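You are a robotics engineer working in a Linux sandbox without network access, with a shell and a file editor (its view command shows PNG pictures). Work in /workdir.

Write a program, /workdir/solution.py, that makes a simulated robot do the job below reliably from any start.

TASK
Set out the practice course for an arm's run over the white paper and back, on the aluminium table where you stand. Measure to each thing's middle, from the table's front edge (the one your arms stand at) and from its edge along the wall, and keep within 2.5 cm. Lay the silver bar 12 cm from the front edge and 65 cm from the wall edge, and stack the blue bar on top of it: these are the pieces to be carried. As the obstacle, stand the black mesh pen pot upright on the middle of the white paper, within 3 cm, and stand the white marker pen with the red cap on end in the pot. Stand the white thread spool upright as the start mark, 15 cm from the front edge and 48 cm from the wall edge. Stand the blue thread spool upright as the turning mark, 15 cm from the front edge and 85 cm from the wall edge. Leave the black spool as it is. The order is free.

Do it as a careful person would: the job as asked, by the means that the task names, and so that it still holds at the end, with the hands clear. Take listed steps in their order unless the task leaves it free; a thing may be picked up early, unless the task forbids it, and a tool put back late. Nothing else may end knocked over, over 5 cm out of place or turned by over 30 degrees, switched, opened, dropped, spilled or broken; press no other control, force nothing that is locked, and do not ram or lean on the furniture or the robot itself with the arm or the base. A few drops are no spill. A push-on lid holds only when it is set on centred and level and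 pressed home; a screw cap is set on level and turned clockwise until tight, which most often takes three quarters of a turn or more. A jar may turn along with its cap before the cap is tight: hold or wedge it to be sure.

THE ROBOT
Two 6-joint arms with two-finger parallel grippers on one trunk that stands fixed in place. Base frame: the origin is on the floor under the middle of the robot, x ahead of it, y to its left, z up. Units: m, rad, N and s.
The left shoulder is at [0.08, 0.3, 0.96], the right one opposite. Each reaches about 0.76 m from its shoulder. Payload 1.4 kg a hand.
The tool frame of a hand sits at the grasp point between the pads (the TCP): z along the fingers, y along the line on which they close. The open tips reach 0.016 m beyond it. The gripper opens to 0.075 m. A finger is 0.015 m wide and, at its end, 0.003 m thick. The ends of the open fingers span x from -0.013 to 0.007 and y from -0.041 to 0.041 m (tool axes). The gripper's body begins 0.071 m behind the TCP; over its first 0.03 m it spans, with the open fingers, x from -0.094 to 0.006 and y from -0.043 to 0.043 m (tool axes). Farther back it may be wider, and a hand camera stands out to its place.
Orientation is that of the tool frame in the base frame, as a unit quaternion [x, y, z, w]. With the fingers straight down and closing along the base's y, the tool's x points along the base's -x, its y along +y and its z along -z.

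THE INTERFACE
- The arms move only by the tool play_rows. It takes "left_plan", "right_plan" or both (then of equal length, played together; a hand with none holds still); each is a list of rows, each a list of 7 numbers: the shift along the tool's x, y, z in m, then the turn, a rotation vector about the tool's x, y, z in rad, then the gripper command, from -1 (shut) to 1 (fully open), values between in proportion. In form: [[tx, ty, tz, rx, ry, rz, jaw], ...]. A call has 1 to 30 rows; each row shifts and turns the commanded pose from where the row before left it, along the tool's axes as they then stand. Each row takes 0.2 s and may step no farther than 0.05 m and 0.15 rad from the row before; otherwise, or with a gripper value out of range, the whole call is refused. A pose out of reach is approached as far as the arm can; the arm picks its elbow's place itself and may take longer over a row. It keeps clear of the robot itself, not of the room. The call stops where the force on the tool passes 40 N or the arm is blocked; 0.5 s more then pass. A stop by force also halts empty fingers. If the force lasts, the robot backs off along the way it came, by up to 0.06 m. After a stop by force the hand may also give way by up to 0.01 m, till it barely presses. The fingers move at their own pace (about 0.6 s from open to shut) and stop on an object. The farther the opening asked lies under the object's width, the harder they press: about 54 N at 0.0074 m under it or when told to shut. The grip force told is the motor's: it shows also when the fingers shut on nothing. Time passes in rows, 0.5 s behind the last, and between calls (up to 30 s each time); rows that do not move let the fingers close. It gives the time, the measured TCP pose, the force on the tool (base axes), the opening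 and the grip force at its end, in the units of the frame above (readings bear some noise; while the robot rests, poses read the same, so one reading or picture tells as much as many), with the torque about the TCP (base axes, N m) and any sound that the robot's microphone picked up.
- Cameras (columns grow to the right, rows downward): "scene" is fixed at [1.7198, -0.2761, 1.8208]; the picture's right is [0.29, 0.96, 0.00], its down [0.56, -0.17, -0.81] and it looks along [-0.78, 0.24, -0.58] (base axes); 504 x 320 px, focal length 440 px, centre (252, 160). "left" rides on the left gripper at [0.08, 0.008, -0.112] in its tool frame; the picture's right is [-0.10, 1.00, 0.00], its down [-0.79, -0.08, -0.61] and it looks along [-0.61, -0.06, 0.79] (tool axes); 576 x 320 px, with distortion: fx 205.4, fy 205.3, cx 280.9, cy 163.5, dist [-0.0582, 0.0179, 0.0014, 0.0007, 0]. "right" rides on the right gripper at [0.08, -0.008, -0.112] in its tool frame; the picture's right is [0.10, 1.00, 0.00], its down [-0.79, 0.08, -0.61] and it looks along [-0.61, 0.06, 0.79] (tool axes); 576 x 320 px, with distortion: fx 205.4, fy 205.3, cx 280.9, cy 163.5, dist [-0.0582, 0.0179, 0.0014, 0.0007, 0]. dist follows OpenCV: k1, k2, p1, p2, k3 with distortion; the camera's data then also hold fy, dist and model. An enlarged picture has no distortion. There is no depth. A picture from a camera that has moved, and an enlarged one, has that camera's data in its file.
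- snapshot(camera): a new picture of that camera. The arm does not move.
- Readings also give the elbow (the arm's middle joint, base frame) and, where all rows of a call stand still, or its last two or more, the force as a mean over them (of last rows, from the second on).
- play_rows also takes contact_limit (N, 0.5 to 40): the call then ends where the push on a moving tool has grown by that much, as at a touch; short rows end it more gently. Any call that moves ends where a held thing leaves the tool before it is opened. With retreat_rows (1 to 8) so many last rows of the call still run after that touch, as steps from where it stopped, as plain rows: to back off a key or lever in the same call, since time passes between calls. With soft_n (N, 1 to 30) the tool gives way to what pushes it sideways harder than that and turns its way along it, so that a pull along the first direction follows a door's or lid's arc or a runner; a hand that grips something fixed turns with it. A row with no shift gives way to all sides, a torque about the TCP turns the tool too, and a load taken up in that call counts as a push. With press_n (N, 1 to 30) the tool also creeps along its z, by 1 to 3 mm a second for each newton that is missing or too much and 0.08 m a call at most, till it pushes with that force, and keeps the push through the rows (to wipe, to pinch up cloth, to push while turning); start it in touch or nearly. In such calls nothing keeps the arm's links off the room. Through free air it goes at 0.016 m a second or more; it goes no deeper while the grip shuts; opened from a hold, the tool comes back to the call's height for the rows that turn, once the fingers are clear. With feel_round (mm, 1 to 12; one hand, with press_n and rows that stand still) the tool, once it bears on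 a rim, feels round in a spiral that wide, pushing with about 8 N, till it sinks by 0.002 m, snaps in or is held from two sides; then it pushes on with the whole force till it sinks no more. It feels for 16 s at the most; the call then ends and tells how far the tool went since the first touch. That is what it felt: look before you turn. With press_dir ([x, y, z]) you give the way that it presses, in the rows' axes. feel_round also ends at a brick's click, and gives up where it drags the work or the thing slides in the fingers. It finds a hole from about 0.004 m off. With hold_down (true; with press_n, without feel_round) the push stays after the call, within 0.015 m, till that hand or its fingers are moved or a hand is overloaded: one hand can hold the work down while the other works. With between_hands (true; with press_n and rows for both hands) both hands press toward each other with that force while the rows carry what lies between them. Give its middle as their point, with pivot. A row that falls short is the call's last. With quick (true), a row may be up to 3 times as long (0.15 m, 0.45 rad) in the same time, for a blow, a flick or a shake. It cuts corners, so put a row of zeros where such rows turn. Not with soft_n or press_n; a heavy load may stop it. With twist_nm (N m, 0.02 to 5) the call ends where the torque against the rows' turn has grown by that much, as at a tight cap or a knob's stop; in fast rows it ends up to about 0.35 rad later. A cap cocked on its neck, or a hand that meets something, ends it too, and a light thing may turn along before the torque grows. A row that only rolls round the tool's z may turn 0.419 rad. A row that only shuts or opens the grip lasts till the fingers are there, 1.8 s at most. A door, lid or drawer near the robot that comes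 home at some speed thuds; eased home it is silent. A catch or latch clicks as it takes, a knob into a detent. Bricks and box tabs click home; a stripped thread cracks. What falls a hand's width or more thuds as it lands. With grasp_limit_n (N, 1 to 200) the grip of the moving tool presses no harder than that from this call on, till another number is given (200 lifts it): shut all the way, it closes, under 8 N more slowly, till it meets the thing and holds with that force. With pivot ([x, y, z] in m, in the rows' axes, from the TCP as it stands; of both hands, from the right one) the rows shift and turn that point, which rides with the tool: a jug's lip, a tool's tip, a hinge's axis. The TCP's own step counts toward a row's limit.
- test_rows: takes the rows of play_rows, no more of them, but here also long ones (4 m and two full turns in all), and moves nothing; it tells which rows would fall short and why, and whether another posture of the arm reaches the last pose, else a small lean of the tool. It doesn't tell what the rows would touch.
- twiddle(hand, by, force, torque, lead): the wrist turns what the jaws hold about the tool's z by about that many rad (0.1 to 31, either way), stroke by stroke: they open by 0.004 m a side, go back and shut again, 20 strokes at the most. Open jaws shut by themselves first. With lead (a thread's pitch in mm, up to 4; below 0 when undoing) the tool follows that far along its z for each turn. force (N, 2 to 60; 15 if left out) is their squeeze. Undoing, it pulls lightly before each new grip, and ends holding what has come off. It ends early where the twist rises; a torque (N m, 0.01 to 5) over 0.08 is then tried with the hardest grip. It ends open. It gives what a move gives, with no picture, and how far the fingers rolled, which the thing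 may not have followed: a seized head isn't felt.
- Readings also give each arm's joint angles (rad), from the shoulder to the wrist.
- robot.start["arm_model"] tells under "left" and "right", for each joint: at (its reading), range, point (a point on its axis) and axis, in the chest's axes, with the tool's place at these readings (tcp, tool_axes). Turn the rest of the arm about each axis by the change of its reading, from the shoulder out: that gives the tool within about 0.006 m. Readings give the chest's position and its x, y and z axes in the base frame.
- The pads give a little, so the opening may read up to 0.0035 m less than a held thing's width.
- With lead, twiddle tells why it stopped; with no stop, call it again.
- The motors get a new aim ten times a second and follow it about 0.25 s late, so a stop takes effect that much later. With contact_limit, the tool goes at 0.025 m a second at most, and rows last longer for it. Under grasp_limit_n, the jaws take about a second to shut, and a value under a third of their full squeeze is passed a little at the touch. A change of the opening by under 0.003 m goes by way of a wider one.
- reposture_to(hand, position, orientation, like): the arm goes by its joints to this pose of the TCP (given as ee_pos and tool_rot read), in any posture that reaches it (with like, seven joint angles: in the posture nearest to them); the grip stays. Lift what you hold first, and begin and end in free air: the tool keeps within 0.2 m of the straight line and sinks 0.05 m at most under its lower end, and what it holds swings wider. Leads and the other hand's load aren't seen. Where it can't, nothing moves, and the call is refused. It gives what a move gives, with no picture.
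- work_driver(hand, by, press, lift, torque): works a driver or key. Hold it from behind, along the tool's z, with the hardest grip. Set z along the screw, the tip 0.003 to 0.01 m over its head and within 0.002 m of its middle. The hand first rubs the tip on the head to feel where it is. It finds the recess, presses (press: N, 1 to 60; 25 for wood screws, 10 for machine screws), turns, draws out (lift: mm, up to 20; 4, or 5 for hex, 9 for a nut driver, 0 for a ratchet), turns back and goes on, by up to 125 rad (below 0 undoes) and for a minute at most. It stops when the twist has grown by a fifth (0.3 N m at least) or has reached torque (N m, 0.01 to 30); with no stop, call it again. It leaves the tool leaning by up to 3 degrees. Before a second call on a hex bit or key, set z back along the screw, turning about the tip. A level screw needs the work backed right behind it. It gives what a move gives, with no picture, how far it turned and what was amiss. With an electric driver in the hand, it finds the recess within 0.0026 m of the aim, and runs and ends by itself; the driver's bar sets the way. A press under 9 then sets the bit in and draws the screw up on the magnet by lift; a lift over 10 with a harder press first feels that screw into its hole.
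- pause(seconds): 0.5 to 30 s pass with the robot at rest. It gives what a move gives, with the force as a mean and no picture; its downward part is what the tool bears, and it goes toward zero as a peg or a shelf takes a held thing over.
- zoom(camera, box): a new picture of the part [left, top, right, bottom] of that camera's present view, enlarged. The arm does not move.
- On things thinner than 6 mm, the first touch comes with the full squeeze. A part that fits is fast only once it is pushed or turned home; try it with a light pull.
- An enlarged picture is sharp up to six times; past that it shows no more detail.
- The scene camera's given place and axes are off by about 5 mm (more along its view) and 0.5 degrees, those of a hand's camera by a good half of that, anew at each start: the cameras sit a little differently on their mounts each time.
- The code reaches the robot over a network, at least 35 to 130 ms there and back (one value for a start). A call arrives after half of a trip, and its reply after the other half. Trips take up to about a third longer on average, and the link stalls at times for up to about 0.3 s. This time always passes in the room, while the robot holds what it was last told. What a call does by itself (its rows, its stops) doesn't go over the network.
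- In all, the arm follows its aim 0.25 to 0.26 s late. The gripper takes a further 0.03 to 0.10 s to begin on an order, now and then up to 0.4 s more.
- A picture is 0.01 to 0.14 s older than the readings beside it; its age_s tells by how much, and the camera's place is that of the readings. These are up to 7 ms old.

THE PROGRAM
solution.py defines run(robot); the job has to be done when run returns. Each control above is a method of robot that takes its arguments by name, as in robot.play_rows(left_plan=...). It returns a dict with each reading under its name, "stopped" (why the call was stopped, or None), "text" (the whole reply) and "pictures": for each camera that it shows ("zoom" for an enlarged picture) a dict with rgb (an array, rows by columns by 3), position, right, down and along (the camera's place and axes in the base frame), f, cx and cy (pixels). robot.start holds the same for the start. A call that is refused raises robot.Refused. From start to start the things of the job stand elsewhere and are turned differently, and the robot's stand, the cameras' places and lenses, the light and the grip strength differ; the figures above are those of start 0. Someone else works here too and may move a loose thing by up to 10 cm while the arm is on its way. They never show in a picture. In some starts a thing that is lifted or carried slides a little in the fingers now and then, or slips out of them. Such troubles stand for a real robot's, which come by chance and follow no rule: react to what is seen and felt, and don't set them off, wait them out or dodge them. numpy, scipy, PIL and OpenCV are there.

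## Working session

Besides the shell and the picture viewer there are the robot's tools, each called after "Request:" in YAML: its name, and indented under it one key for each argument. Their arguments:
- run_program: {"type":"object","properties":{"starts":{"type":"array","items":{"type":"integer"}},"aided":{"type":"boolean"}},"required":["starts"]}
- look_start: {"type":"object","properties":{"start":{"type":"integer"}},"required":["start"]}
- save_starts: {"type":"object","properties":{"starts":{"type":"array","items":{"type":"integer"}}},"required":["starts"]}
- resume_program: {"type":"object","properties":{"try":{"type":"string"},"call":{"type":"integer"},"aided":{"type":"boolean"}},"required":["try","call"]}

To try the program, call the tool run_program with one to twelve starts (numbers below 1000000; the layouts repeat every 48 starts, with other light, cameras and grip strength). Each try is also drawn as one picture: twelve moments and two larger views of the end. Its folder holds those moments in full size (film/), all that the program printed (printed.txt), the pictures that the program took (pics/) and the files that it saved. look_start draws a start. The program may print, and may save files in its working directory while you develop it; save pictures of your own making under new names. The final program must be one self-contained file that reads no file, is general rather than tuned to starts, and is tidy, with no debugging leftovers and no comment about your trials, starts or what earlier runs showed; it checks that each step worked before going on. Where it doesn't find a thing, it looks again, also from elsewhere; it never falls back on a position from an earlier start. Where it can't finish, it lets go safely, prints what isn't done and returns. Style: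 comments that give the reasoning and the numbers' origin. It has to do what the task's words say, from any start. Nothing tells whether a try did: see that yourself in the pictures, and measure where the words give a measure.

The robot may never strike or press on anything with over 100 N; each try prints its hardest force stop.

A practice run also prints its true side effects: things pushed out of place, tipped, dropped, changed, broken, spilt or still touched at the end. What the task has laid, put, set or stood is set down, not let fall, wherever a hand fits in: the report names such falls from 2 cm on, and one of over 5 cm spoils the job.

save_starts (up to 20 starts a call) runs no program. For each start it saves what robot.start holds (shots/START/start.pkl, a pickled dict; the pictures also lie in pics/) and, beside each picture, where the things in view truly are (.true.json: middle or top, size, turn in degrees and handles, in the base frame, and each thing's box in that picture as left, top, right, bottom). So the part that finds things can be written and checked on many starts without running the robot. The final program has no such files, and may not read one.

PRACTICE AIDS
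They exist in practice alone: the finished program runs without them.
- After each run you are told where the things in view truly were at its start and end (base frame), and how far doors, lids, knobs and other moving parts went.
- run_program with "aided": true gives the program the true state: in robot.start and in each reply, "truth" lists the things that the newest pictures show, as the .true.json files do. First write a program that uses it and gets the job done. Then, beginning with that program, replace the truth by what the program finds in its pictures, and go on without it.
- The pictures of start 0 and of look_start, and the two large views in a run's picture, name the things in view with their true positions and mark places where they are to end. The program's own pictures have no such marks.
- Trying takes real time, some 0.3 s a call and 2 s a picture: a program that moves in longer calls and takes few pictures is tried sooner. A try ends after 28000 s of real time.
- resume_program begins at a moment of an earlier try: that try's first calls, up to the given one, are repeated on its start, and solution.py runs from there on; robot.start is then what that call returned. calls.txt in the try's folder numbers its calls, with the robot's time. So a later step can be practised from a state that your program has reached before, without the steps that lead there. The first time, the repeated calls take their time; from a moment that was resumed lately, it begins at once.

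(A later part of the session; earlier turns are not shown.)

```bash
cd /workdir; ls; ls runs | tail -30; awk 'length>105' src/*.py; diff -r src_043 src | head -300
```

```text
__pycache__
build.sh
dev
mont.py
pics
runs
shots
sol_014.py
sol_023.py
sol_026.py
sol_final_033.py
sol_final_043.py
solution.py
src
src_010
src_012
src_013
src_014
src_023
src_026
src_029
src_030
src_031
src_032
src_036
src_038
src_043
start0
tab.py
view
038_start421
038_start469
038_start538
038_start539
038_start540
038_start541
038_start543
038_start544
039_start539
040_start543
041_start543
042_start543
043_start1200
043_start1249
043_start1298
043_start1347
043_start1396
043_start1445
043_start44
043_start45
043_start46
043_start47
044_start577
044_start579
044_start580
044_start581
044_start586
044_start587
044_start588
044_start592
POT_CHORD = 0.07    # a toppled pot is this wide 19 mm above its axis, so the fingertips can span it there
                (1, -1), np.arange(-most, most + 1, 15) * DEG, np.r_[-35:50:5, 50:61 + 5 * pot:2.5] * DEG,
diff -r src_043/p4_plan.py src/p4_plan.py
19a20
> POT_CHORD = 0.07    # a toppled pot is this wide 19 mm above its axis, so the fingertips can span it there
23,24c24,25
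<     """Wide enough to forgive an error; on the pot's rim narrow, as the wall curves away."""
<     return {"pot": 0.034, "marker": 0.05}.get(thing.name, OPENING)
---
>     """Wide enough to forgive an error; on the standing pot's rim narrow, as the wall curves away."""
>     return {"pot": OPENING if thing.lying else 0.034, "marker": 0.05}.get(thing.name, OPENING)
176a178,184
>     def thickness(self):
>         """Of what comes between the fingers."""
>         if self.thing.name != "pot":
>             return 2 * self.thing.shape.radius
>         return POT_CHORD if abs(self.load[:, 1].mean()) < 0.01 else 0.004
> 
>     @property
217c225,227
<         if pot:
---
>         if pot and thing.lying:         # its mouth may face away, so it is also spanned from above
>             sides, alongs, best = (*sides, 0.0), (0.02, 0.03, 0.039, 0.045, 0.051), 0.039
>         elif pot:
227c237
<             skews = np.arange(-45, 46, 15) * DEG if askew and shape.radius < 0.02 else (0.0,)
---
>             most = askew * (45 if shape.radius < 0.02 else 30 * pot)
229,230c239,242
<                 (1, -1), skews, np.r_[-35:50:5, 50:61:2.5] * DEG, alongs, sides,
<                 (0.004, 0.01, 0.014) if "bar" in thing.name else (0.002,)).T
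---
>                 (1, -1), np.arange(-most, most + 1, 15) * DEG, np.r_[-35:50:5, 50:61 + 5 * pot:2.5] * DEG,
>                 alongs, sides, (0.004, 0.01, 0.014) if "bar" in thing.name else (0.002,)).T
>             spanned = pot & (side == 0)
>             tips = np.where(spanned, shape.radius + 0.019, tips)
237c249,250
<             cost = 2 * abs(skew) + 5000 * tips ** 2
---
>             cost = 2 * abs(skew) + 5000 * tips.clip(0, 0.014) ** 2
>             cost[spanned & ((skew != 0) | (along > 0.035))] = np.inf
265,266c278,281
<             leans = {"marker": (0, 10, 20), "pot": (0, -4, -8, -12)}.get(
<                 target.name, (0, -8, 8) if self.ahead.any() else (0,))
---
>             if self.ahead.any():
>                 leans = {"marker": (0, 10, 20), "pot": range(-30, 31, 10)}.get(target.name, (0, -8, 8))
>             else:
>                 leans = (0, -4, -8, -12) if target.name == "pot" else (0,)
292c307
< def crowding(table, others, thing, poses):
---
> def crowding(table, others, thing, hand, poses):
294d308
<     hand = hand_spheres(opening_for(thing))
367a382
>         hand = hand_spheres(opening_for(thing))
379c394
<                     grasps.crowding[new] = crowding(self.table, others, thing, grasps.poses[new])
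---
>                     grasps.crowding[new] = crowding(self.table, others, thing, hand, grasps.poses[new])
383c398
<                     total = cost[batch] + crowding(self.table, others, target, poses[batch])
---
>                     total = cost[batch] + crowding(self.table, others, target, hand, poses[batch])
413,414c428
<             spheres = np.vstack([hand_spheres(2 * move.thing.shape.radius * (move.thing.name != "pot")),
<                                  move.load])
---
>             spheres = np.vstack([hand_spheres(move.thickness), move.load])
442a457,458
>         if thing.name == "pot":     # on its side it might roll away
>             thing = resting("pot", thing.centre, 0.0, STANDING)
diff -r src_043/p5_act.py src/p5_act.py
277,278c277
<         thick = 0.004 if move.thing.name == "pot" else 2 * move.thing.shape.radius
<         return max(thick - 0.008, 0.0006) < self.width(move.arm) < thick + 0.012
---
>         return max(move.thickness - 0.008, 0.0006) < self.width(move.arm) < move.thickness + 0.012
```

```bash
cd /workdir; cat src/p4_plan.py
```

```text
# ---------------------------------------------------------------------------- planning

# Far things come first: when the hand reaches out, its camera hangs low behind it.
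ORDER = ["silver bar", "blue bar", "white spool", "pot", "blue spool", "marker"]
BASES = {"blue bar": "silver bar", "marker": "pot"}     # what goes on or into what

MARGIN = 0.01       # least room round hand and load: the calibration is good to about 4 mm
LIFT = 0.028        # loads travel this low, so that one that slips out has not far to fall
BACK = 0.075        # the hand comes and goes from this far off, its fingertips clear of the thing
HIGH = 1.03         # here the fingertips are 3 cm above the tallest thing, the marker in the pot
POT_FLOOR = 0.003
SWING = np.repeat([1, 0.15], 3)     # a turn of 1 rad moves the hand's far parts by 0.15 m
# A pot that drops flat onto the paper is apt to jump.  So it is set down on the edge of its bottom,
# under the pinch, and the inner finger lets it down: the rim has 12 mm to go, the finger 15 mm.
POT_ROLL = 7 * DEG
DRAG = 0.045        # a bar is dragged this far at a time: the paper, if under it, may come along
TIPS_TOGETHER = 0.004   # the opening for dragging
POT_CHORD = 0.07    # a toppled pot is this wide 19 mm above its axis, so the fingertips can span it there


def opening_for(thing):
    """Wide enough to forgive an error; on the standing pot's rim narrow, as the wall curves away."""
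    return {"pot": OPENING if thing.lying else 0.034, "marker": 0.05}.get(thing.name, OPENING)


def hand_spheres(opening):
    """The hand as spheres (x, y, z, radius) in tool axes; the fingers' edges are points."""
    edges = [np.linspace(finger[2 * first + face], finger[2 * last + face], count)
             for finger in fingers(opening) for face in (0, 1)
             for first, last, count in ((0, 3, 10), (1, 2, 7), (2, 4, 4), (0, 5, 6))]
    return np.vstack([
        np.pad(np.vstack(edges), ((0, 0), (0, 1))),
        grid((-0.074, -0.044, -0.012), (-0.03, 0, 0.03), [-0.08], [0.02]),     # palm
        grid([-0.044], [0], (-0.12, -0.16, -0.2), [0.04]),                     # motor and wrist
        grid((0.0, 0.02, 0.04, 0.06), [0], [-0.12], [0.01]),                   # camera's stalk
        grid([0.088], (-0.008, 0.008), [-0.121], [0.014])])                    # camera


def spheres_at(poses, spheres):
    """Centres of tool-borne spheres at poses; their last-but-one axis runs over the spheres."""
    return poses[..., None, :3] + spheres[:, :3] @ np.swapaxes(tool_axes(poses), -1, -2)


def surface(thing):
    """Points all over a thing, for finding what it would touch."""
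    shape = thing.shape
    radius = shape.radius * (1.3 if "bar" in thing.name else 1)     # out to a bar's edges
    rings = [(radius, z) for z in np.linspace(-0.5, 0.5, 8) * shape.length]
    return lathe(*rings, count=12) @ thing.axes.T + thing.centre


def borne(thing, pose):
    """A thing's surface as spheres in the axes of the tool that holds it."""
    return np.pad((surface(thing) - pose[:3]) @ tool_axes(pose), ((0, 0), (0, 1)))


def room(table, things, points, radii=0.0):
    """The least distance of each set of spheres from the things, the wall, desk and feeder."""
    measures = table.measure(points)
    gaps = np.minimum(measures[..., 1], TABLE_WIDTH + 0.02 - measures[..., 1])
    for near, far, least, most, height in FEEDER:
        beyond = np.maximum([near, least, 0] - measures, measures - [far, most, height])
        gaps = np.minimum(gaps, np.linalg.norm(beyond.clip(0), axis=-1))
    for thing in things:
        gaps = np.minimum(gaps, thing.distance(points))
    return (gaps - radii).min(-1)


def raised(poses, height):
    return poses + np.multiply.outer(height, [0, 0, 1, 0, 0, 0])


def backed(poses, distance=BACK):
    """Drawn back, halfway between straight up and along the fingers."""
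    lean = poses[..., 4:5] / 2
    way = np.cos(lean) * UP - np.sin(lean) * heading(poses[..., 3])
    return poses + distance * np.concatenate([way, np.zeros_like(way)], -1)


def over(arm, poses, target):
    """From where a load is lowered to poses."""
    if in_pot(target):      # the marker has to clear the rim even if it slides 15 mm in the fingers
        return raised(poses, LIFT + SHAPES["pot"].length + 0.015)
    return arm.swung(poses, LIFT)


def between(first, last):
    """Poses along the straight way, about 12 mm apart."""
    return np.linspace(first, last, int(np.linalg.norm((last - first) * SWING) / 0.012) + 2)


def route(arm, table, things, first, last, spheres, loaded):
    """The cheapest clear way from one pose to another, as poses after the first, or None.

    Ways lead over stations strewn round the two poses.  The cheapest chain of them is checked
    stretch by stretch, and blocked stretches are struck out, till a whole chain is clear.
    A loaded hand stays over the table, and rather goes round a thing than over it.  An empty
    one keeps high, where it is clear of the things even if they are not where the map has them.
    """
    def gaps(poses):
        points = spheres_at(poses, spheres)
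        floor = (points[..., 2] - spheres[:, 3]).min(-1) - TABLE_Z
        clear = np.minimum(room(table, things, points, spheres[:, 3]), floor + 0.005)
        if loaded:
            clear = np.minimum(clear, table.measure(poses[:, :3])[:, 0] - 0.04)
        return clear

    ends = np.array([first, last])
    gaps_at_ends, slack_at_ends = gaps(ends), arm.slack(ends)

    def from_ends(poses):
        return np.linalg.norm((poses[..., None, :] - ends) * SWING, axis=-1)

    def spare(poses):
        """A moving hand trails its aim, so it gets more room than it has at rest at the ends."""
        away = from_ends(poses)
        gap = np.min(gaps_at_ends - 0.003 + 0.15 * away, 1).clip(None, 2.2 * MARGIN)
        slack = np.min(slack_at_ends - 0.02 + away, 1).clip(None, 0.02)
        return np.minimum(gaps(poses) - gap, 0.15 * (arm.slack(poses) - slack))

    dice = np.random.default_rng(0)
    shares = dice.uniform(-0.2, 1.2, (600, 1)).clip(0, 1)
    aside = dice.normal(0, [0.05, 0.05, 0, 0.2, 0, 0], (600, 6)) * dice.choice([0.2, 1, 2], (600, 1))
    strewn = first + shares * (last - first) + aside
    strewn = raised(strewn, dice.choice([0, 0.025, 0.05, 0.075, 0.1, 0.13], 600))
    strewn[:, 4:] = first[4:] + (last - first)[4:] * dice.uniform(-0.3, 1.3, (600, 1)).clip(0, 1)
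    stations = np.vstack([ends, strewn[spare(strewn) >= 0][:200]])
    heights = stations[:, 2:3]
    tolls = 15 * (heights - ends[:, 2].min()) if loaded else 25 * (HIGH - heights).clip(0)
    stretches = (stations - stations[:, None]) * SWING
    lengths = np.linalg.norm(stretches, axis=-1) + 1e-9
    costs = 0.03 + lengths * (1 + tolls + tolls.T)
    checked = set()
    for _ in range(300):
        before = dijkstra(costs, indices=0, return_predecessors=True)[1]
        if before[1] < 0:
            break
        chain = [1]
        while chain[0] != 0:
            chain.insert(0, before[chain[0]])
        for stretch in (pair for pair in zip(chain, chain[1:]) if pair not in checked):
            poses = between(*stations[list(stretch)])
            left = spare(poses)
            if left.min() < 0:
                # Stretches that pass close by the tightest spot are struck out along with it.
                worst = poses[left.argmin()]
                to_worst = ((worst - stations) * SWING)[:, None]
                share = ((to_worst * stretches).sum(-1) / lengths ** 2).clip(0, 1)
                passing = np.linalg.norm(to_worst - share[..., None] * stretches, axis=-1)
                costs[passing < min(0.008 - left.min() / 2, from_ends(worst).min() / 3)] = 0
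                costs[stretch] = 0      # to dijkstra, no link
                break
            checked.add(stretch)
        else:
            return stations[chain[1:]]
    return None


@dataclass
class Move:
    """One pick and place, or a drag.  way leads from above the tool pose grasp to above place."""
    arm: Arm
    thing: Thing
    target: Thing
    grasp: np.ndarray
    place: np.ndarray
    load: np.ndarray        # the held thing, as spheres in tool axes
    way: np.ndarray = None
    drags: bool = False

    @property
    def opening(self):
        return TIPS_TOGETHER if self.drags else opening_for(self.thing)

    @property
    def thickness(self):
        """Of what comes between the fingers."""
        if self.thing.name != "pot":
            return 2 * self.thing.shape.radius
        return POT_CHORD if abs(self.load[:, 1].mean()) < 0.01 else 0.004

    @property
    def lifted(self):
        return self.arm.swung(self.grasp, LIFT)

    @property
    def above(self):
        return over(self.arm, self.place, self.target)

    @property
    def outcome(self):
        """The target; of a bar's two ends, that one ahead which the move leaves ahead."""
        if not self.target.lying:
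            return self.target
        carried = self.thing.yaw + self.place[3] - self.grasp[3]
        return replace(self.target, yaw=carried + wrap(self.target.yaw - carried, np.pi))

    def sweep(self):
        """The room that hand and load take up at the two ends, as centres and radii."""
        hand = hand_spheres(self.opening)
        poses = np.array([backed(pose, share * BACK) for pose in (self.grasp, self.place)
                          for share in (0, 0.5, 1)])
        carried = np.array([self.grasp, self.lifted, self.above, self.place])
        points = [spheres_at(poses, hand).reshape(-1, 3), spheres_at(carried, self.load).reshape(-1, 3)]
        return np.vstack(points), np.r_[np.tile(hand[:, 3], len(poses)), np.zeros(len(points[1]))]

    def gap(self, thing):
        points, radii = self.sweep()
        return (thing.distance(points) - radii).min()


class Grasps:
    """All the ways in which one arm can take hold of a thing, one to a row.

    Each has its tool pose, a cost, the thing's middle in tool axes, and ahead: 1 if a lying
    thing's top points the way the tool leans, -1 if the other way, 0 if the thing stands.
    """

    def __init__(self, arm, thing, askew):
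        shape, pot = thing.shape, thing.name == "pot"
        # The pot is wider than the hand opens, so its wall is pinched at one side of the rim.
        sides = (-0.039, 0.039) if pot else (0.0,)
        if pot and thing.lying:         # its mouth may face away, so it is also spanned from above
            sides, alongs, best = (*sides, 0.0), (0.02, 0.03, 0.039, 0.045, 0.051), 0.039
        elif pot:
            alongs, best = (0.039, 0.043, 0.047, 0.051), 0.039
        elif "spool" in thing.name:     # above the middle, so that it hangs true
            alongs, best = (0.002, 0.012, 0.022), 0.012
        else:
            alongs, best = np.linspace(-1, 1, 9) * (shape.length / 2 - 0.014), 0.0
            if "bar" in thing.name:     # its flat faces give a hold even at the very end
                alongs = np.r_[alongs, np.array([-1, 1]) * (shape.length / 2 - 0.006)]
        if thing.lying:
            # A slim thing that lies crosswise is gripped askew and swings round as the fingers shut.
            most = askew * (45 if shape.radius < 0.02 else 30 * pot)
            ahead, skew, tilt, along, side, tips = grid(
                (1, -1), np.arange(-most, most + 1, 15) * DEG, np.r_[-35:50:5, 50:61 + 5 * pot:2.5] * DEG,
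                alongs, sides, (0.004, 0.01, 0.014) if "bar" in thing.name else (0.002,)).T
            spanned = pot & (side == 0)
            tips = np.where(spanned, shape.radius + 0.019, tips)
            yaw = wrap(thing.yaw + skew + np.pi * (ahead < 0))
            # The fingertips reach as low as they may: tips is their height over the table.
            lowest = (FINGER @ np.swapaxes(turn(1, -tilt) @ FINGERS_DOWN, 1, 2))[..., 2].min(1)
            rise = (tips - lowest - shape.radius).clip(0)
            middle = -np.c_[ahead * along, side, rise]
            tcp = thing.centre + np.outer(along, heading(thing.yaw)) + np.outer(rise, UP)
            cost = 2 * abs(skew) + 5000 * tips.clip(0, 0.014) ** 2
            cost[spanned & ((skew != 0) | (along > 0.035))] = np.inf
            if thing.name == "marker":
                # Far askew, a finger meets it up to 20 mm on, and at its end would squeeze it out.
                cost[(abs(skew) > 40 * DEG) & (abs(along) > shape.length / 2 - 0.02)] = np.inf
        else:
            aside, tilt, along, side = grid(np.arange(-90, 91, 10) * DEG,
                                            np.r_[0:65:5, 65:81:2.5] * DEG, alongs, sides).T
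            yaw, ahead = arm.bearing(thing.centre) + aside, np.zeros_like(tilt)
            middle = -np.c_[ahead, side, along]
            tcp = thing.centre + np.outer(along, UP)
            cost = 0.5 * tilt ** 2
        poses = np.c_[tcp + side[:, None] * heading(yaw + np.pi / 2), yaw, tilt, np.zeros_like(tilt)]
        cost = cost + strain(arm, poses, arm.swung(poses, LIFT)) + 25 * abs(along - best)
        keep = np.isfinite(cost)
        self.poses, self.cost, self.ahead = poses[keep], cost[keep], ahead[keep]
        self.middle = (middle[:, None] @ turn(1, -tilt) @ FINGERS_DOWN)[keep, 0]
        self.crowding = np.full(keep.sum(), np.nan)     # worked out when first needed

    def places(self, arm, target):
        """Tool poses that bring the thing to target, with the grasp and the cost of each."""
        index, shape = np.arange(len(self.poses)), target.shape
        if target.lying:
            index, flip = grid(index, (0, 1) if "bar" in target.name else (0,)).T
            yaw = wrap(target.yaw + np.pi * ((self.ahead[index] < 0) + flip))
            tilt, roll, lean, middle = *self.poses[index, 4:].T, 0.0, target.centre
        else:
            # A lying thing is stood up by tilting the tool.  It may be set down leaning a little,
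            # which adds reach: spool and pot right themselves, and the marker comes to lean anyway.
            if self.ahead.any():
                leans = {"marker": (0, 10, 20), "pot": range(-30, 31, 10)}.get(target.name, (0, -8, 8))
            else:
                leans = (0, -4, -8, -12) if target.name == "pot" else (0,)
            index, aside, lean = grid(index, np.arange(-90, 91, 15) * DEG, np.array(leans) * DEG).T
            index = index.astype(int)
            yaw = arm.bearing(target.centre) + aside
            tilt = self.poses[index, 4] + self.ahead[index] * np.pi / 2 - lean
            roll = POT_ROLL * np.sign(self.middle[index, 1]) * (target.name == "pot")
            out = 0.0 if target.name == "marker" else shape.length / 2 * np.sin(lean)
            slant = np.hypot(lean, roll)
            rise = shape.radius * np.sin(slant) - shape.length / 2 * (1 - np.cos(slant))
            middle = target.centre + np.reshape(out, (-1, 1)) * heading(yaw) + np.outer(rise, UP)
        poses = np.c_[np.zeros((len(index), 3)), yaw, tilt, roll]
        poses[:, :3] = middle - (tool_axes(poses) @ self.middle[index, :, None])[..., 0]
        cost = self.cost[index] + 3 * abs(lean) + strain(arm, poses, over(arm, poses, target))
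< truncated lines 294-307 >
...f crowding(table, others, thing, hand, poses):
    """The cost of poses for the open hand round a thing: infinite if it would touch anything."""
    points = spheres_at(np.array([backed(poses, share * BACK) for share in (0, 0.25, 0.6, 1)]), hand)
    gap = room(table, others, points, hand[:, 3])
    # The fingers are meant to come close to the thing and the table; the rest of the hand is not.
    # As the hand is aimed at these two, it may at a price come 3 mm closer still.
    own = np.minimum(thing.distance(points) + 0.006 * (hand[:, 3] == 0),
                     points[..., 2] - TABLE_Z + np.where(hand[:, 3] == 0, 0.0085, 0.003))
    gap, own = gap.min(0), (own - hand[:, 3]).min((0, 2))
    return np.where(np.minimum(gap, own + 0.003) >= MARGIN,
                    60 * (0.03 - gap).clip(0) + 600 * (MARGIN - own).clip(0), np.inf)


class Planner:
    """Chooses the next move from a map of the table."""

    def __init__(self, arms, table, things):
        self.arms, self.table, self.things = arms, table, things
        self.first_paper = things["paper"]
        self.made_way_for = None    # this thing goes first, before the other is put back
        self.failed = []            # moves that went wrong; their grasps are not the first choice again

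    def others(self, *left_out):
        return [thing for name, thing in self.things.items() if name not in ("paper", *left_out)]

    def paper_middles(self):
        """The paper creeps under the work.  Its middle now, and up to 25 mm back along that way."""
        middle = self.things["paper"].centre
        crept = middle - self.first_paper.centre
        return np.array([middle, middle - unit(crept) * min(np.linalg.norm(crept), 0.025)])

    def goal(self, name):
        """Where a thing is to end, once all else is in place."""
        if name in ("pot", "marker"):
            pot = resting("pot", self.paper_middles().mean(0), 0.0, STANDING)
            if name == "pot":
                return pot
            pot = self.things["pot"] if self.done("pot") else pot
            return resting(name, pot.centre, 0.0, STANDING).shifted(0, 0, z=POT_FLOOR)
        if name == "blue bar":
            below = self.things["silver bar"] if self.done("silver bar") else self.goal("silver bar")
            return Thing(name, below.centre + 2 * below.shape.radius * UP, below.yaw, LYING)
        return resting(name, self.table.point(*MARKS[name]), self.table.yaw, SHAPES[name].rests[0])

    def goals(self, name):
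        """The goal, then some that are as good and may be easier to reach."""
        goal = self.goal(name)
        if name == "silver bar":
            return [goal.shifted(0, 0, angle * DEG) for angle in (0, -20, 20, -45, 45)]
        if name in ("pot", "marker"):
            return [goal] + [goal.shifted(*-0.01 * heading(arm.bearing(goal.centre))[:2])
                             for arm in self.arms]
        return [goal]

    def done(self, name):
        """Whether a thing is in place, with 8 to 10 mm of the task's bounds kept for the map's error."""
        if name not in self.things:
            return False
        thing, goal = self.things[name], self.goal(name)
        if name == "marker":
            return self.done("pot") and not thing.lying
        if name == "blue bar":      # on top, with its middle well inside the lower bar's face
            off = abs((thing.centre - goal.centre) @ goal.axes)
            return self.done("silver bar") and (off < [0.005, 0.008, 0.015]).all()
        if name == "pot":
            return not thing.lying and apart(thing.centre, self.paper_middles()).max() < 0.022
        return thing.lean == goal.lean and thing.away(goal) < 0.015

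    def ready(self, name):
        """Whether the thing is known and what it goes on or into is in place."""
        return name in self.things and (name not in BASES or self.done(BASES[name]))

    def moves(self, thing, targets, others, askew=False):
        """Moves whose two ends are clear, for one target after another, the cheapest first."""
        choices = {arm: Grasps(arm, thing, askew) for arm in self.arms}
        hand = hand_spheres(opening_for(thing))
        for move in self.failed:
            grasps = choices[move.arm]
            grasps.cost += np.linalg.norm((grasps.poses - move.grasp) * SWING, axis=1) < 0.012
        for target in targets:
            if all(np.isinf(grasps.crowding).all() for grasps in choices.values()):
                return
            found = []
            for arm, grasps in choices.items():
                index, poses, cost = grasps.places(arm, target)
                new = np.unique(index[np.isnan(grasps.crowding[index])])
                if len(new):
                    grasps.crowding[new] = crowding(self.table, others, thing, hand, grasps.poses[new])
                cost = cost + grasps.crowding[index]
                order = np.argsort(cost)[:np.isfinite(cost).sum()]
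                for batch in np.split(order, [150, 600]):
                    total = cost[batch] + crowding(self.table, others, target, hand, poses[batch])
                    if np.isfinite(total).any():
                        found += [(total[i], self.move(arm, thing, target, grasps, index[batch[i]],
                                                       poses[batch[i]]))
                                  for i in np.argsort(total)[:min(3, np.isfinite(total).sum())]]
                        break
            for _, move in sorted(found, key=lambda pair: pair[0]):
                lowered = spheres_at(between(move.above, move.place), move.load)
                if room(self.table, self.beside(move, others), lowered).min() > 0.6 * MARGIN:
                    yield move

    @staticmethod
    def move(arm, thing, target, grasps, index, place):
        grasp = grasps.poses[index]
        held = replace(thing, centre=grasp[:3] + tool_axes(grasp) @ grasps.middle[index], yaw=grasp[3])
        return Move(arm, thing, target, grasp, place, borne(held, grasp))

    @staticmethod
    def beside(move, others):
        """The things that the load must not touch: not the bar under it, nor a marker in it."""
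        def partner(other):
            if other.name == "marker":
                return not other.lying
            return move.thing.name == "blue bar" and other.name == "silver bar" and any(
                end.centre[2] > other.centre[2] + 0.02 for end in (move.thing, move.target))
        return [other for other in others if not partner(other)]

    def routed(self, moves, others):
        """The first of the moves for which there is also a way from one end to the other."""
        for move in islice(moves, 6):
            spheres = np.vstack([hand_spheres(move.thickness), move.load])
            passed = [other for other in others if not in_pot(other)]
            move.way = route(move.arm, self.table, passed, move.lifted, move.above, spheres, loaded=True)
            if move.way is not None:
                return move
        return None

    def finish(self, thing, others, wanted=None):
        """A move of the thing to its goal, unless it would stand in the way of the wanted move."""
        if not self.ready(thing.name):
            return None
        goals = [goal for goal in self.goals(thing.name) if not wanted or wanted.gap(goal) > 2 * MARGIN]
        return self.routed(self.moves(thing, goals, others), others)

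    def then(self, name):
        """What will stand on the table when the thing's turn comes, later things aside."""
        earlier = [self.things[other] if self.done(other) else self.goal(other)
                   for other in ORDER[:ORDER.index(name)]]
        return earlier + self.others(*ORDER)

    def can_wait(self, thing):
        """Whether the thing, left where it is, can be taken to its goal when its turn comes."""
        then = self.then(thing.name)
        return (room(self.table, then, surface(thing)) > 0.03
                and any(self.moves(thing, self.goals(thing.name), then)))

    def spots(self, thing, taken):
        """Other free places for a thing: first the roomy, handy ones that are little out of its way."""
        goal = self.goal(thing.name)
        if thing.name == "pot":     # on its side it might roll away
            thing = resting("pot", thing.centre, 0.0, STANDING)
        yaws = np.arange(-180, 180, 22.5) * DEG if thing.lying else [0.0]
        front, wall, yaw = grid(np.arange(0.06, 0.34, 0.03), np.arange(0.15, 1.1, 0.03), yaws).T
        places = self.table.point(front, wall)
        points = surface(resting(thing.name, (0, 0), 0.0, thing.lean)) @ turn(2, -yaw)
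        points += places[:, None] * [1, 1, 0]
        gap = room(self.table, taken, points)
        new = (apart(places, thing.centre) > 0.025) | thing.lying & (abs(wrap(yaw - thing.yaw)) > 0.4)
        free = (new & (gap > 0.04) & (self.table.measure(points)[..., 0].min(1) > 0.035)
                & (apart(places, self.things["paper"].centre) > 0.17))
        # A lying thing is handiest 0.4 m out and pointing away.  A standing one should be in
        # easy reach both of the arm that brings it and of the one that takes it on.
        if thing.lying:
            awkward = np.min([abs(arm.out_to(places) - 0.4) + 0.04 * abs(wrap(yaw - arm.bearing(places)))
                              for arm in self.arms], 0)
        else:
            nearest = [min(self.arms, key=lambda arm: arm.out_to(end.centre)) for end in (thing, goal)]
            awkward = np.max([arm.out_to(places) - 0.52 for arm in nearest], 0).clip(0)
        cost = (awkward + 0.25 * (apart(places, thing.centre) + apart(places, goal.centre))
                + 5 * (0.08 - gap).clip(0))
        return [resting(thing.name, places[i], yaw[i], thing.lean) for i in np.argsort(cost) if free[i]]

    def park(self, thing, others, wanted=None):
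        """A move to a place where the thing can wait, out of the way of the wanted move."""
        spots = (spot for spot in self.spots(thing, others + self.then(thing.name))[:1000]
                 if not wanted or wanted.gap(spot) > 3 * MARGIN)
        last = None
        for move in islice(self.moves(thing, spots, others, askew=True), 200):
            if move.target is not last:
                last, suits = move.target, self.can_wait(move.target)
            if suits and self.routed([move], others):
                return move
        return None

    def drag(self, bar, others):
        """A move that slides a bar nearer, with the fingertips pressed on its top.

        This takes less room than a grip, and reaches about 20 mm farther.
        """
        if "bar" not in bar.name or on_top(bar):
            return None
        hand, shares, best, least = hand_spheres(TIPS_TOGETHER), np.linspace(0, 1, 4), None, np.inf
        along, aside, tilt = grid(np.arange(-0.04, 0.05, 0.01), np.arange(-40, 41, 10) * DEG,
                                  np.arange(30, 66, 5) * DEG).T
        touch = bar.centre + np.outer(along, heading(bar.yaw)) + bar.shape.radius * UP
        for arm in self.arms:
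            poses = np.c_[touch, arm.bearing(touch) + aside, tilt, np.zeros_like(tilt)]
            poses[:, :3] -= tool_axes(poses) @ FINGER[0]    # the tip's lower edge does the touching
            for shift in -DRAG * heading(arm.bearing(bar.centre) + np.arange(-60, 61, 20) * DEG):
                passed = room(self.table, others, surface(bar) + np.outer(shares, shift)[:, None])
                if passed.min() < min(passed[0] - 0.001, MARGIN):
                    continue
                step = np.r_[shift, 0, 0, 0]
                points = spheres_at(np.array([backed(poses + share * step, back) for share in shares
                                              for back in (0, BACK / 2, BACK)]), hand)
                gap = np.minimum(room(self.table, others, points, hand[:, 3]),
                                 (points[..., 2] - hand[:, 3]).min(-1) - TABLE_Z).min(0)
                cost = (np.where(gap > MARGIN, 100 * (0.025 - gap).clip(0), np.inf) + 25 * abs(along)
                        + 20 * max(0.06 - passed[-1], 0) + 20 * arm.out_to(bar.centre + shift)
                        + sum(strain(arm, end, arm.swung(end, LIFT)) for end in (poses, poses + step)))
                if cost.min() < least:
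                    least, pose = cost.min(), poses[cost.argmin()]
                    best = Move(arm, bar, bar.shifted(*shift[:2]), pose, pose + step,
                                borne(bar, pose), drags=True)
        return best

    def advance(self, name):
        """A move that gets the thing on: to its goal, to a better place, or another out of its way.

        What is in the way shows by planning without it.  Things in their place are moved last.
        """
        thing, others = self.things[name], self.others(name)
        for other in others:
            if on_top(other) and bears(thing, other):
                return self.park(other, self.others(other.name))
        loose = [other for other in others
                 if other.name in ORDER and other.name != BASES.get(name) and not in_pot(other)]
        astray = [other for other in loose if not self.done(other.name)]
        placed = [other for other in loose if other not in astray]
        plans = (self.finish,) if self.can_wait(thing) else (self.finish, self.park, self.drag)
        for choices in ([[]] + [[other] for other in astray] + [astray],
                        [[other] for other in placed] + [loose]):
            for plan in plans:
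                for ignored in choices:
                    wanted = plan(thing, [other for other in others if other not in ignored])
                    if wanted and not ignored:
                        return wanted
                    for other in ignored:
                        if wanted and wanted.gap(other) < 2 * MARGIN:
                            rest = self.others(other.name)
                            aside = self.finish(other, rest, wanted) or self.park(other, rest, wanted)
                            if aside:
                                return aside
        return None

    def next_move(self, names):
        """The next move for the first of the named things that can be got on, or None."""
        # The marker goes last and lies low, so it must not get walled in by the others.
        marker = self.things.get("marker") if "marker" in names and not self.made_way_for else None
        if marker and marker.lying and not self.done("pot") and not self.can_wait(marker):
            if move := self.park(marker, self.others("marker")):
                return move
        for name in sorted(names, key=lambda name: name != self.made_way_for):
            if self.ready(name) and not self.done(name):
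                move = self.advance(name)
                if move:
                    self.made_way_for = name if move.thing.name != name else None
                    return move
        return None
```

```bash
cd /workdir; sed -n 1,420p src/p5_act.py
```

```text
# ---------------------------------------------------------------------------- acting

def lookout(x, y, yaw, tilt):
    """A pose for the left hand, high over the table; the right hand's is its mirror image."""
    return np.array([x, y, HIGH, yaw * DEG, tilt * DEG, 0.0])


MIRROR = np.array([1, -1, 1, -1, 1, -1])
HOME = lookout(0.168, 0.468, 57, 15)    # beside the robot, out of the scene camera's way
CORNER_LOOKOUTS = [lookout(0.30, 0.50, 45, 15), lookout(0.32, 0.44, 55, 20)]
# Near and far and from both sides, so that the error of every joint shows.
LOOKOUTS = [lookout(0.37, 0.26, -12, 15), lookout(0.43, 0.31, -58, 25), lookout(0.52, 0.17, -18, 40),
            lookout(0.39, 0.12, 28, 25), lookout(0.39, 0.06, -33, 24)]
# For a thing that those do not show: along the front edge, towards the side, and far out.
MORE_LOOKOUTS = [lookout(0.29, 0.14, -20, 10), lookout(0.29, 0.36, 15, 10), lookout(0.46, 0.40, 25, 20),
                 lookout(0.55, 0.22, -38, 37)]

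TRAVEL, CARRY, CREEP = 0.028, 0.016, 0.005      # mean step of a row
# Friction: after a lift, the shoulder's aim turns about this far forward before the joint follows.
SHOULDER_PLAY = 1.3 * DEG
TRIES = 8       # moves for one thing's sake; with things in its way it needs up to four


class Hitch(Exception):
    """A step did not go as planned.  moved names the things whose places are in doubt."""

    def __init__(self, reason, moved=()):
        super().__init__(reason)
        self.moved = set(moved)


class Worker:
    """The robot at the table, with what it knows of both."""

    def __init__(self, robot):
        self.robot = robot
        self.readings = dict(robot.start)
        self.arms = [Arm(side, robot.start["arm_model"][side]) for side in ("left", "right")]
        self.openings = {arm: OPENING for arm in self.arms}     # as commanded; 0 while gripping
        self.tiles = tiles(View(robot.start["pictures"]["scene"]))
        self.scene_camera = None
        self.table = None
        self.things = {}
        self.planner = None
        self.false_alarms = set()   # things that seemed to have moved, but had not

    def call(self, tool, **arguments):
        try:
            reply = getattr(self.robot, tool)(**arguments)
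        except self.robot.Refused as refusal:
            raise Hitch(f"{tool} was refused: {refusal}") from refusal
        self.readings.update(reply)
        return reply

    # ------------------------------------------------------------------------ moving

    def pose(self, arm):
        """Where the tool truly is, as (x, y, z, yaw, tilt, roll)."""
        tcp, axes = arm.true(*arm.read(self.readings))
        yaw, roll, pitch = Rotation.from_matrix(axes @ FINGERS_DOWN).as_euler("ZXY")
        return np.r_[tcp, yaw, -pitch, roll]

    def width(self, arm):
        return self.readings[arm.side + "_grip_width"]

    def play(self, arm, steps, openings):
        """Play rows of tool steps and openings.  Gives why they were stopped, if they were."""
        rows = np.c_[steps, 2 * np.broadcast_to(openings, len(steps)) / OPENING - 1]
        return self.call("play_rows", **{arm.side + "_plan": rows.tolist()})["stopped"]

    def set_fingers(self, arm, *openings):
        """Take the fingers through the openings, with the hand at rest."""
        self.openings[arm] = openings[-1]
        self.play(arm, np.zeros((len(openings) + 1, 6)), [*openings, openings[-1]])

    def go(self, arm, goal, pace, lead=0.0):
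        """Go straight to a pose, easing in and out.  Gives why the move was stopped, if it was.

        The rows span the way from the measured pose, so the arm's sag is made up for.  While the
        shoulder turns forward its aim runs ahead by lead; a last row takes that back.
        """
        start = self.pose(arm)
        count = int(max(np.linalg.norm((goal - start)[:3]),
                        np.linalg.norm((goal - start)[3:]) / 3.2) / pace) + 2
        if count >= 30:
            return self.go(arm, (start + goal) / 2, pace, lead) or self.go(arm, goal, pace, lead)
        shares = np.linspace(0, 1, count + 1)[:, None]
        poses = start + shares ** 2 * (3 - 2 * shares) * (goal - start)
        forward = np.diff(arm.inverse(poses[:, :3], tool_axes(poses))[0][:, 1]) > 0
        poses = arm.swung(poses[1:], -lead * forward * (arm.out_to(poses[1:, :3]) - SHOULDER_OUT))
        if lead:
            poses = np.vstack([poses, goal])
        frames = [arm.read(self.readings), *zip(*arm.command(poses[:, :3], tool_axes(poses)))]
        steps = [np.r_[(after - before) @ axes, Rotation.from_matrix(axes.T @ turned).as_rotvec()]
                 for (before, axes), (after, turned) in zip(frames, frames[1:])]
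        return self.play(arm, steps, self.openings[arm])

    def reach(self, arm, goal, pace, within=0.008, lead=0.0):
        """Go to a pose and make sure of it: friction lets the arm come to rest short of its aim."""
        for _ in range(4):
            stopped = self.go(arm, goal, pace, lead)
            if stopped:
                raise Hitch(f"the {arm.side} arm was stopped: {stopped}")
            error = self.pose(arm) - goal
            # Friction alone reads as up to 5 N upward.
            if error[2] > 0.008 and self.readings[arm.side + "_ft_force"][2] > 8:
                raise Hitch(f"the {arm.side} hand has come down on something")
            off = np.linalg.norm(error * [1, 1, 1, 0.07, 0.04, 0.02])
            if off < within:
                return
            pace = CREEP    # a quick short step would set the soft arm swinging
        if off > min(4 * within, 0.016):
            raise Hitch(f"the {arm.side} arm stays {off:.3f} m off its aim")

    def travel(self, arm, goal):
        """Take the empty hand to a pose, clear of everything on the map."""
        way = [goal]
        if self.planner:
            way = route(arm, self.table, self.planner.others(), self.pose(arm), goal,
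                        hand_spheres(self.openings[arm]), loaded=False)
        if way is None:
            raise Hitch(f"no clear way for the {arm.side} hand")
        for pose in way:
            self.reach(arm, pose, TRAVEL)

    def withdraw(self, arm):
        """Take the hand home.  If something bars the way, draw back a little and plan anew."""
        for tries_left in (2, 1, 0):
            try:
                self.travel(arm, HOME * MIRROR ** (arm.sign < 0))
                break
            except Hitch:
                if not tries_left:
                    raise
                self.go(arm, backed(self.pose(arm), BACK / 2), CARRY)
        if self.openings[arm] < OPENING:
            self.set_fingers(arm, OPENING)

    # ------------------------------------------------------------------------ looking

    def scene_view(self):
        view = stitch([self.call("zoom", camera="scene", box=box)["pictures"]["zoom"]
                       for box in self.tiles])
        if self.scene_camera:
            view.place, view.axes = self.scene_camera
        for arm in self.arms:
            for piece in arm_pieces(arm, self.readings):
                view.cover(view.blind, piece, 2)
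        return view

    def hand_view(self, arm):
        picture = self.call("snapshot", camera=arm.side)["pictures"][arm.side]
        return HandView(picture, arm, self.readings)

    def tour(self, arm, lookouts):
        """Hand pictures from high over the table.  One from short of its lookout serves as well."""
        views = []
        for pose in lookouts:
            with suppress(Hitch):
                self.reach(arm, pose * MIRROR ** (arm.sign < 0), TRAVEL, within=0.015)
            views.append(self.hand_view(arm))
        self.withdraw(arm)
        return views

    def on_table(self, places):
        """Which places could hold a loose thing within reach."""
        if self.table is None:
            return (places[:, 0] > 0.28) & (places[:, 0] < 0.84) & (abs(places[:, 1] - 0.07) < 0.6)
        front, wall, _ = self.table.measure(places).T
        return ((front > 0.005) & (front < 0.56) & (wall > 0.01) & (wall < TABLE_WIDTH - 0.01)
                & (room(self.table, [], places[:, None]) > 0.02))

    def take_stock(self, views, expected, anywhere=False):
        """What the views show: first the things that are where expected, then, if so asked, the rest."""
        found = {}
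        for area in (None, self.on_table)[:1 + anywhere]:
            for name in SHAPES:
                known = found if area else {**expected, **found}
                others = [thing for thing in known.values() if thing.name != name]
                thing = name not in found and locate(views, name, others, expected.get(name), area)
                if thing:
                    found[name] = thing
                # The blue bar all but hides the silver one, but could not lie that high without it.
                if thing and on_top(thing):
                    silver = expected.get("silver bar")
                    found["silver bar"] = (silver if silver and bears(silver, thing)
                                           else resting("silver bar", thing.centre, thing.yaw, LYING))
            potted = any(map(in_pot, expected.values()))
            for view in views if "pot" in found and (potted or area) else ():
                if "marker" not in found and (marker := marker_in_pot(view, found["pot"])):
                    found["marker"] = marker
        return found

    def survey(self, in_doubt=False):
        """Renew the map.  The scene camera alone can confirm it, but has too many blind spots to
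        tell where a thing has gone: for that the hand cameras look as well."""
        expected, hands = dict(self.things), []
        found = {} if in_doubt else self.take_stock([self.scene_view()], expected)
        for lookouts in (LOOKOUTS, MORE_LOOKOUTS):
            if not found.keys() >= {"paper", *ORDER}:
                hands += [view for arm in self.arms for view in self.tour(arm, lookouts)]
                found = self.take_stock([self.scene_view(), *hands], expected, anywhere=True)
        self.things.clear()
        # Paper and black spool are not handled, so if they are not seen, they are only hidden.
        self.things.update({name: thing for name, thing in expected.items() if name not in ORDER})
        self.things.update(found)

    def get_bearings(self):
        """Calibrate the arms and cameras, map the things and find the table's edges."""
        left, right = self.arms
        # Both hands start close over the table: up by 0.145 m, and back by 0.04 m to stay in reach.
        rise = [[0.01, 0, -0.036, 0, 0, 0, 1]] * 4
        self.call("play_rows", left_plan=rise, right_plan=rise)
        self.withdraw(right)
        hands = self.tour(left, CORNER_LOOKOUTS[:1] + LOOKOUTS) + self.tour(right, LOOKOUTS)
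        scene = self.scene_view()
        self.things, sightings = calibrate(scene, hands, self.arms, self.take_stock([scene], {}, True))
        for arm in self.arms:
            if sum(view is not scene and view.arm is arm for view, _, _ in sightings) < 8:
                raise Hitch(f"the {arm.side} hand's camera sees too little to calibrate the arm")
        self.scene_camera = scene.place, scene.axes
        self.table = (find_table(hands[0], scene, self.things)
                      or find_table(self.tour(left, CORNER_LOOKOUTS[1:])[0], scene, self.things))
        if self.table is None:
            raise Hitch("the table's corner is not to be seen")
        self.things = self.take_stock([scene, *hands], self.things, anywhere=True)
        if len(self.things) < len(SHAPES):
            self.survey(in_doubt=True)
        if "paper" not in self.things:
            raise Hitch("the white paper is not to be seen")

    def glance(self, held=None):
        """The names of the things that the scene camera shows where mapped, and of those it misses.

        The paper is in nobody's way, and it slides a little whenever something is lifted off it.
        """
        view, there, gone = self.scene_view(), set(), set()
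        things = {**self.things, held.name: held} if held else self.things
        for name, thing in things.items():
            under = name == "silver bar" and any(map(on_top, self.things.values()))
            if thing is held or under or name == "paper" or thing.lean not in thing.shape.rests:
                continue
            others = [other for other in things.values() if other is not thing]
            fit = refine([view], thing, others)
            if fit.visible > 0.6 and (fit.support < 0.5 or fit.thing.away(thing) > 0.012):
                gone.add(name)
            elif fit.trust > 0.8 and fit.thing.away(thing) < 0.004:
                there.add(name)
        return there, gone

    def expect_none(self, strays):
        if strays - self.false_alarms:
            raise Hitch("no longer where it was: " + ", ".join(sorted(strays)), strays)

    # ------------------------------------------------------------------------ handling

    def aim(self, move):
        """From just before the thing, see that all is as mapped.  Gives the corrected grasp."""
        thing = move.thing
        seen = locate([self.hand_view(move.arm)], thing.name, self.planner.others(thing.name), thing,
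                      lambda places: apart(places, thing.centre) < 0.02)
        there, gone = self.glance()
        twist = wrap(seen.yaw - thing.yaw, thing.shape.period) * thing.lying if seen else 0.0
        if not seen or seen.lean != thing.lean or seen.away(thing) > 0.016 or abs(twist) > 10 * DEG:
            gone |= {thing.name} - there    # against the table's glare the hand camera may miss it
            seen, twist = thing, 0.0
        self.expect_none(gone)
        # The camera looks along the table, so it judges sideways better than the map, but not ahead.
        sideways = heading(move.grasp[3] + np.pi / 2)
        shift = seen.centre + turn(2, twist) @ (move.grasp[:3] - thing.centre) - move.grasp[:3]
        return move.grasp + np.r_[(shift @ sideways) * sideways, twist, 0, 0]

    def holds(self, move):
        """Whether the fingers stand as far apart as the thing is thick."""
        return max(move.thickness - 0.008, 0.0006) < self.width(move.arm) < move.thickness + 0.012

    def shows_red(self, view, move, points):
        """Which points, given round the marker as it lay, are red where the hand has taken them."""
        pose = self.pose(move.arm)
        points = pose[:3] + (points - move.grasp[:3]) @ tool_axes(move.grasp) @ tool_axes(pose).T
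        return sample(view.cue("red"), view.pixels(points)) > 0.6 * FULL_CONTRAST["red"]

    def sees_cap(self, move):
        """Whether the held marker's cap is within about 25 mm of where the grip should have it."""
        marker = move.thing
        ridge = marker.centre + np.outer(np.linspace(0.028, 0.062, 12), marker.axes[:, 2]) + 0.008 * UP
        return self.shows_red(self.hand_view(move.arm), move, ridge).mean() >= 0.5

    def sees_tail(self, move):
        """The same for its other end, which is to go into the pot."""
        tail = move.thing.centre - 0.064 * move.thing.axes[:, 2]
        near = tail + grid(*[np.linspace(-0.015, 0.015, 7)] * 3)
        return self.shows_red(self.scene_view(), move, near).any()

    def take_hold(self, move, grasp):
        arm = move.arm
        self.reach(arm, backed(grasp, 0.4 * BACK), CARRY, within=0.004)
        self.reach(arm, grasp, CREEP, within=0.0025)
        self.set_fingers(arm, 0.0)
        if not self.holds(move):
            raise Hitch(f"the fingers closed to {self.width(arm):.3f} m on the {move.thing.name}")
        # The marker is as thick all along.  Held too low, it would have far to fall in the pot.
        if in_pot(move.target) and not self.sees_cap(move):
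            self.expect_none({"marker"})

    def check_hold(self, move):
        if not self.holds(move):
            raise Hitch(f"the {move.thing.name} slipped out")

    def carry(self, move, way, passed):
        """Lift the load to the first pose of the way and take it on to the last, noting those passed.

        Without a lead, the shoulder's play would hold a load that goes outward 10 to 20 mm too high.
        """
        arm = move.arm
        self.reach(arm, way[0], CARRY, within=0.006)
        for last, pose in zip(way, way[1:]):
            self.check_hold(move)
            passed.append(last)
            self.reach(arm, pose, CARRY, within=np.inf, lead=SHOULDER_PLAY)
        passed.append(way[-1])
        self.reach(arm, way[-1], CREEP, within=0.003)
        self.check_hold(move)

    def check_place(self, held):
        """Make sure that nothing has moved from near enough to have got under the held thing."""
        _, gone = self.glance(held)
        self.expect_none({name for name in gone if self.things[name].away(held) < 0.22})

    def lower(self, move, above, place):
        """Lower the load from above till it stands.  Gives how far over its place it did so.

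        The force reading is too coarse for so light a touch, but the arm is soft: the load stands
        when the arm no longer follows a step down.  At the outset the joints' friction can swallow
        up to three steps, so these do not count.  Pressing on would walk the paper along, so a halt
        is only confirmed by further steps where a mistake would let the load fall by over 12 mm.
        The way not followed is then taken back, or the hand would sink by as much when it opens.
        """
        arm = move.arm
        start = height = self.pose(arm)[2]
        upward = (above - place) / (above - place)[2]
        step, owed, halted, halts = 0.01, 0.0, False, 0
        for count in range(28):
            before = height
            # Once it may be standing, the load is no longer steered sideways.
            goal = (self.pose(arm) if halted else place + (before - place[2]) * upward) - step * upward
            stopped = self.go(arm, goal, CREEP)
            self.check_hold(move)
            height = self.pose(arm)[2]
            halted = before - height < 0.3 * step
            under_way = count >= (2 if start - height > 0.006 else 3)
            halts = halts + 1 if halted and under_way else 0
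            owed = 0.0 if stopped else owed * halted + height - goal[2]     # a stop resets the aim
            if halts > np.digitize(height - place[2], (0.012, 0.04)) or height < place[2] - 0.012:
                break
        self.go(arm, self.pose(arm) + max(owed - step / 2, 0) * upward, CREEP)
        return height - place[2]

    def deliver(self, move, grasp):
        """Carry the held thing to its place and stand it there, or else back where it was."""
        arm, name, passed = move.arm, move.thing.name, []
        try:
            self.carry(move, [arm.swung(grasp, LIFT), *move.way], passed)
            x, y, z = (move.above - move.place)[:3]
            self.check_place(move.target.shifted(x, y, z=z))
            if in_pot(move.target) and not self.sees_tail(move):    # it can swing round in the fingers
                self.expect_none({"marker"})
            # A thing that has slid in the fingers stands early, but not by as much as 45 mm.
            if not -0.012 < self.lower(move, move.above, move.place) < 0.045:
                raise Hitch(f"the {name} did not come to stand where it should")
            if in_pot(move.target):     # beside the pot it would feel the same
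                self.check_place(move.target)
            self.things[name] = move.outcome
        except Hitch:
            if self.holds(move):
                self.put_back(move, passed[::-1], grasp)
            raise

    def put_back(self, move, way, grasp):
        """Go back by the way, or as far as may be, and stand the thing on the table there."""
        arm = move.arm
        with suppress(Hitch):
            self.carry(move, [arm.swung(self.pose(arm), LIFT / 2), *way], [])
        if self.holds(move):
            place = arm.swung(self.pose(arm), grasp[2] - self.pose(arm)[2])
            self.lower(move, arm.swung(place, LIFT), place)

    def let_go(self, arm, opening):
        """Open, rise and only then draw back: friction delays the rising, and a finger might hook.

        A thing that stands aslant leans on a finger, so the fingers give way in their smallest
        steps and let it down gently.
        """
        steps = self.width(arm) + 0.0035 * np.repeat([1, *range(1, 9)], 2)
        if self.openings[arm] == 0:
            self.set_fingers(arm, *steps.clip(None, opening))
        self.set_fingers(arm, opening)
        pose = self.pose(arm)
        with suppress(Hitch):
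            self.reach(arm, arm.swung(pose, LIFT), 2 * CREEP, within=0.005)
            self.reach(arm, backed(pose), CARRY)

    def drag(self, move, touch):
        """Press on the bar and draw it along.  Aimed 30 mm too low, the arm presses with 5 to 8 N."""
        arm, name = move.arm, move.thing.name
        self.reach(arm, arm.swung(touch, LIFT / 2), CARRY, within=0.004)
        self.go(arm, arm.swung(touch, -0.03), CREEP)
        if self.pose(arm)[2] < touch[2] - 0.012:
            raise Hitch(f"the fingertips did not meet the {name}")
        end = touch + move.place - move.grasp
        for _ in range(2):      # friction swallows a third of the first stroke
            if self.go(arm, np.r_[end[:2], self.pose(arm)[2:]], CREEP):
                raise Hitch(f"the {name} is stuck")
        self.things[name] = move.outcome

    def carry_out(self, move):
        arm = move.arm
        self.openings[arm] = move.opening
```

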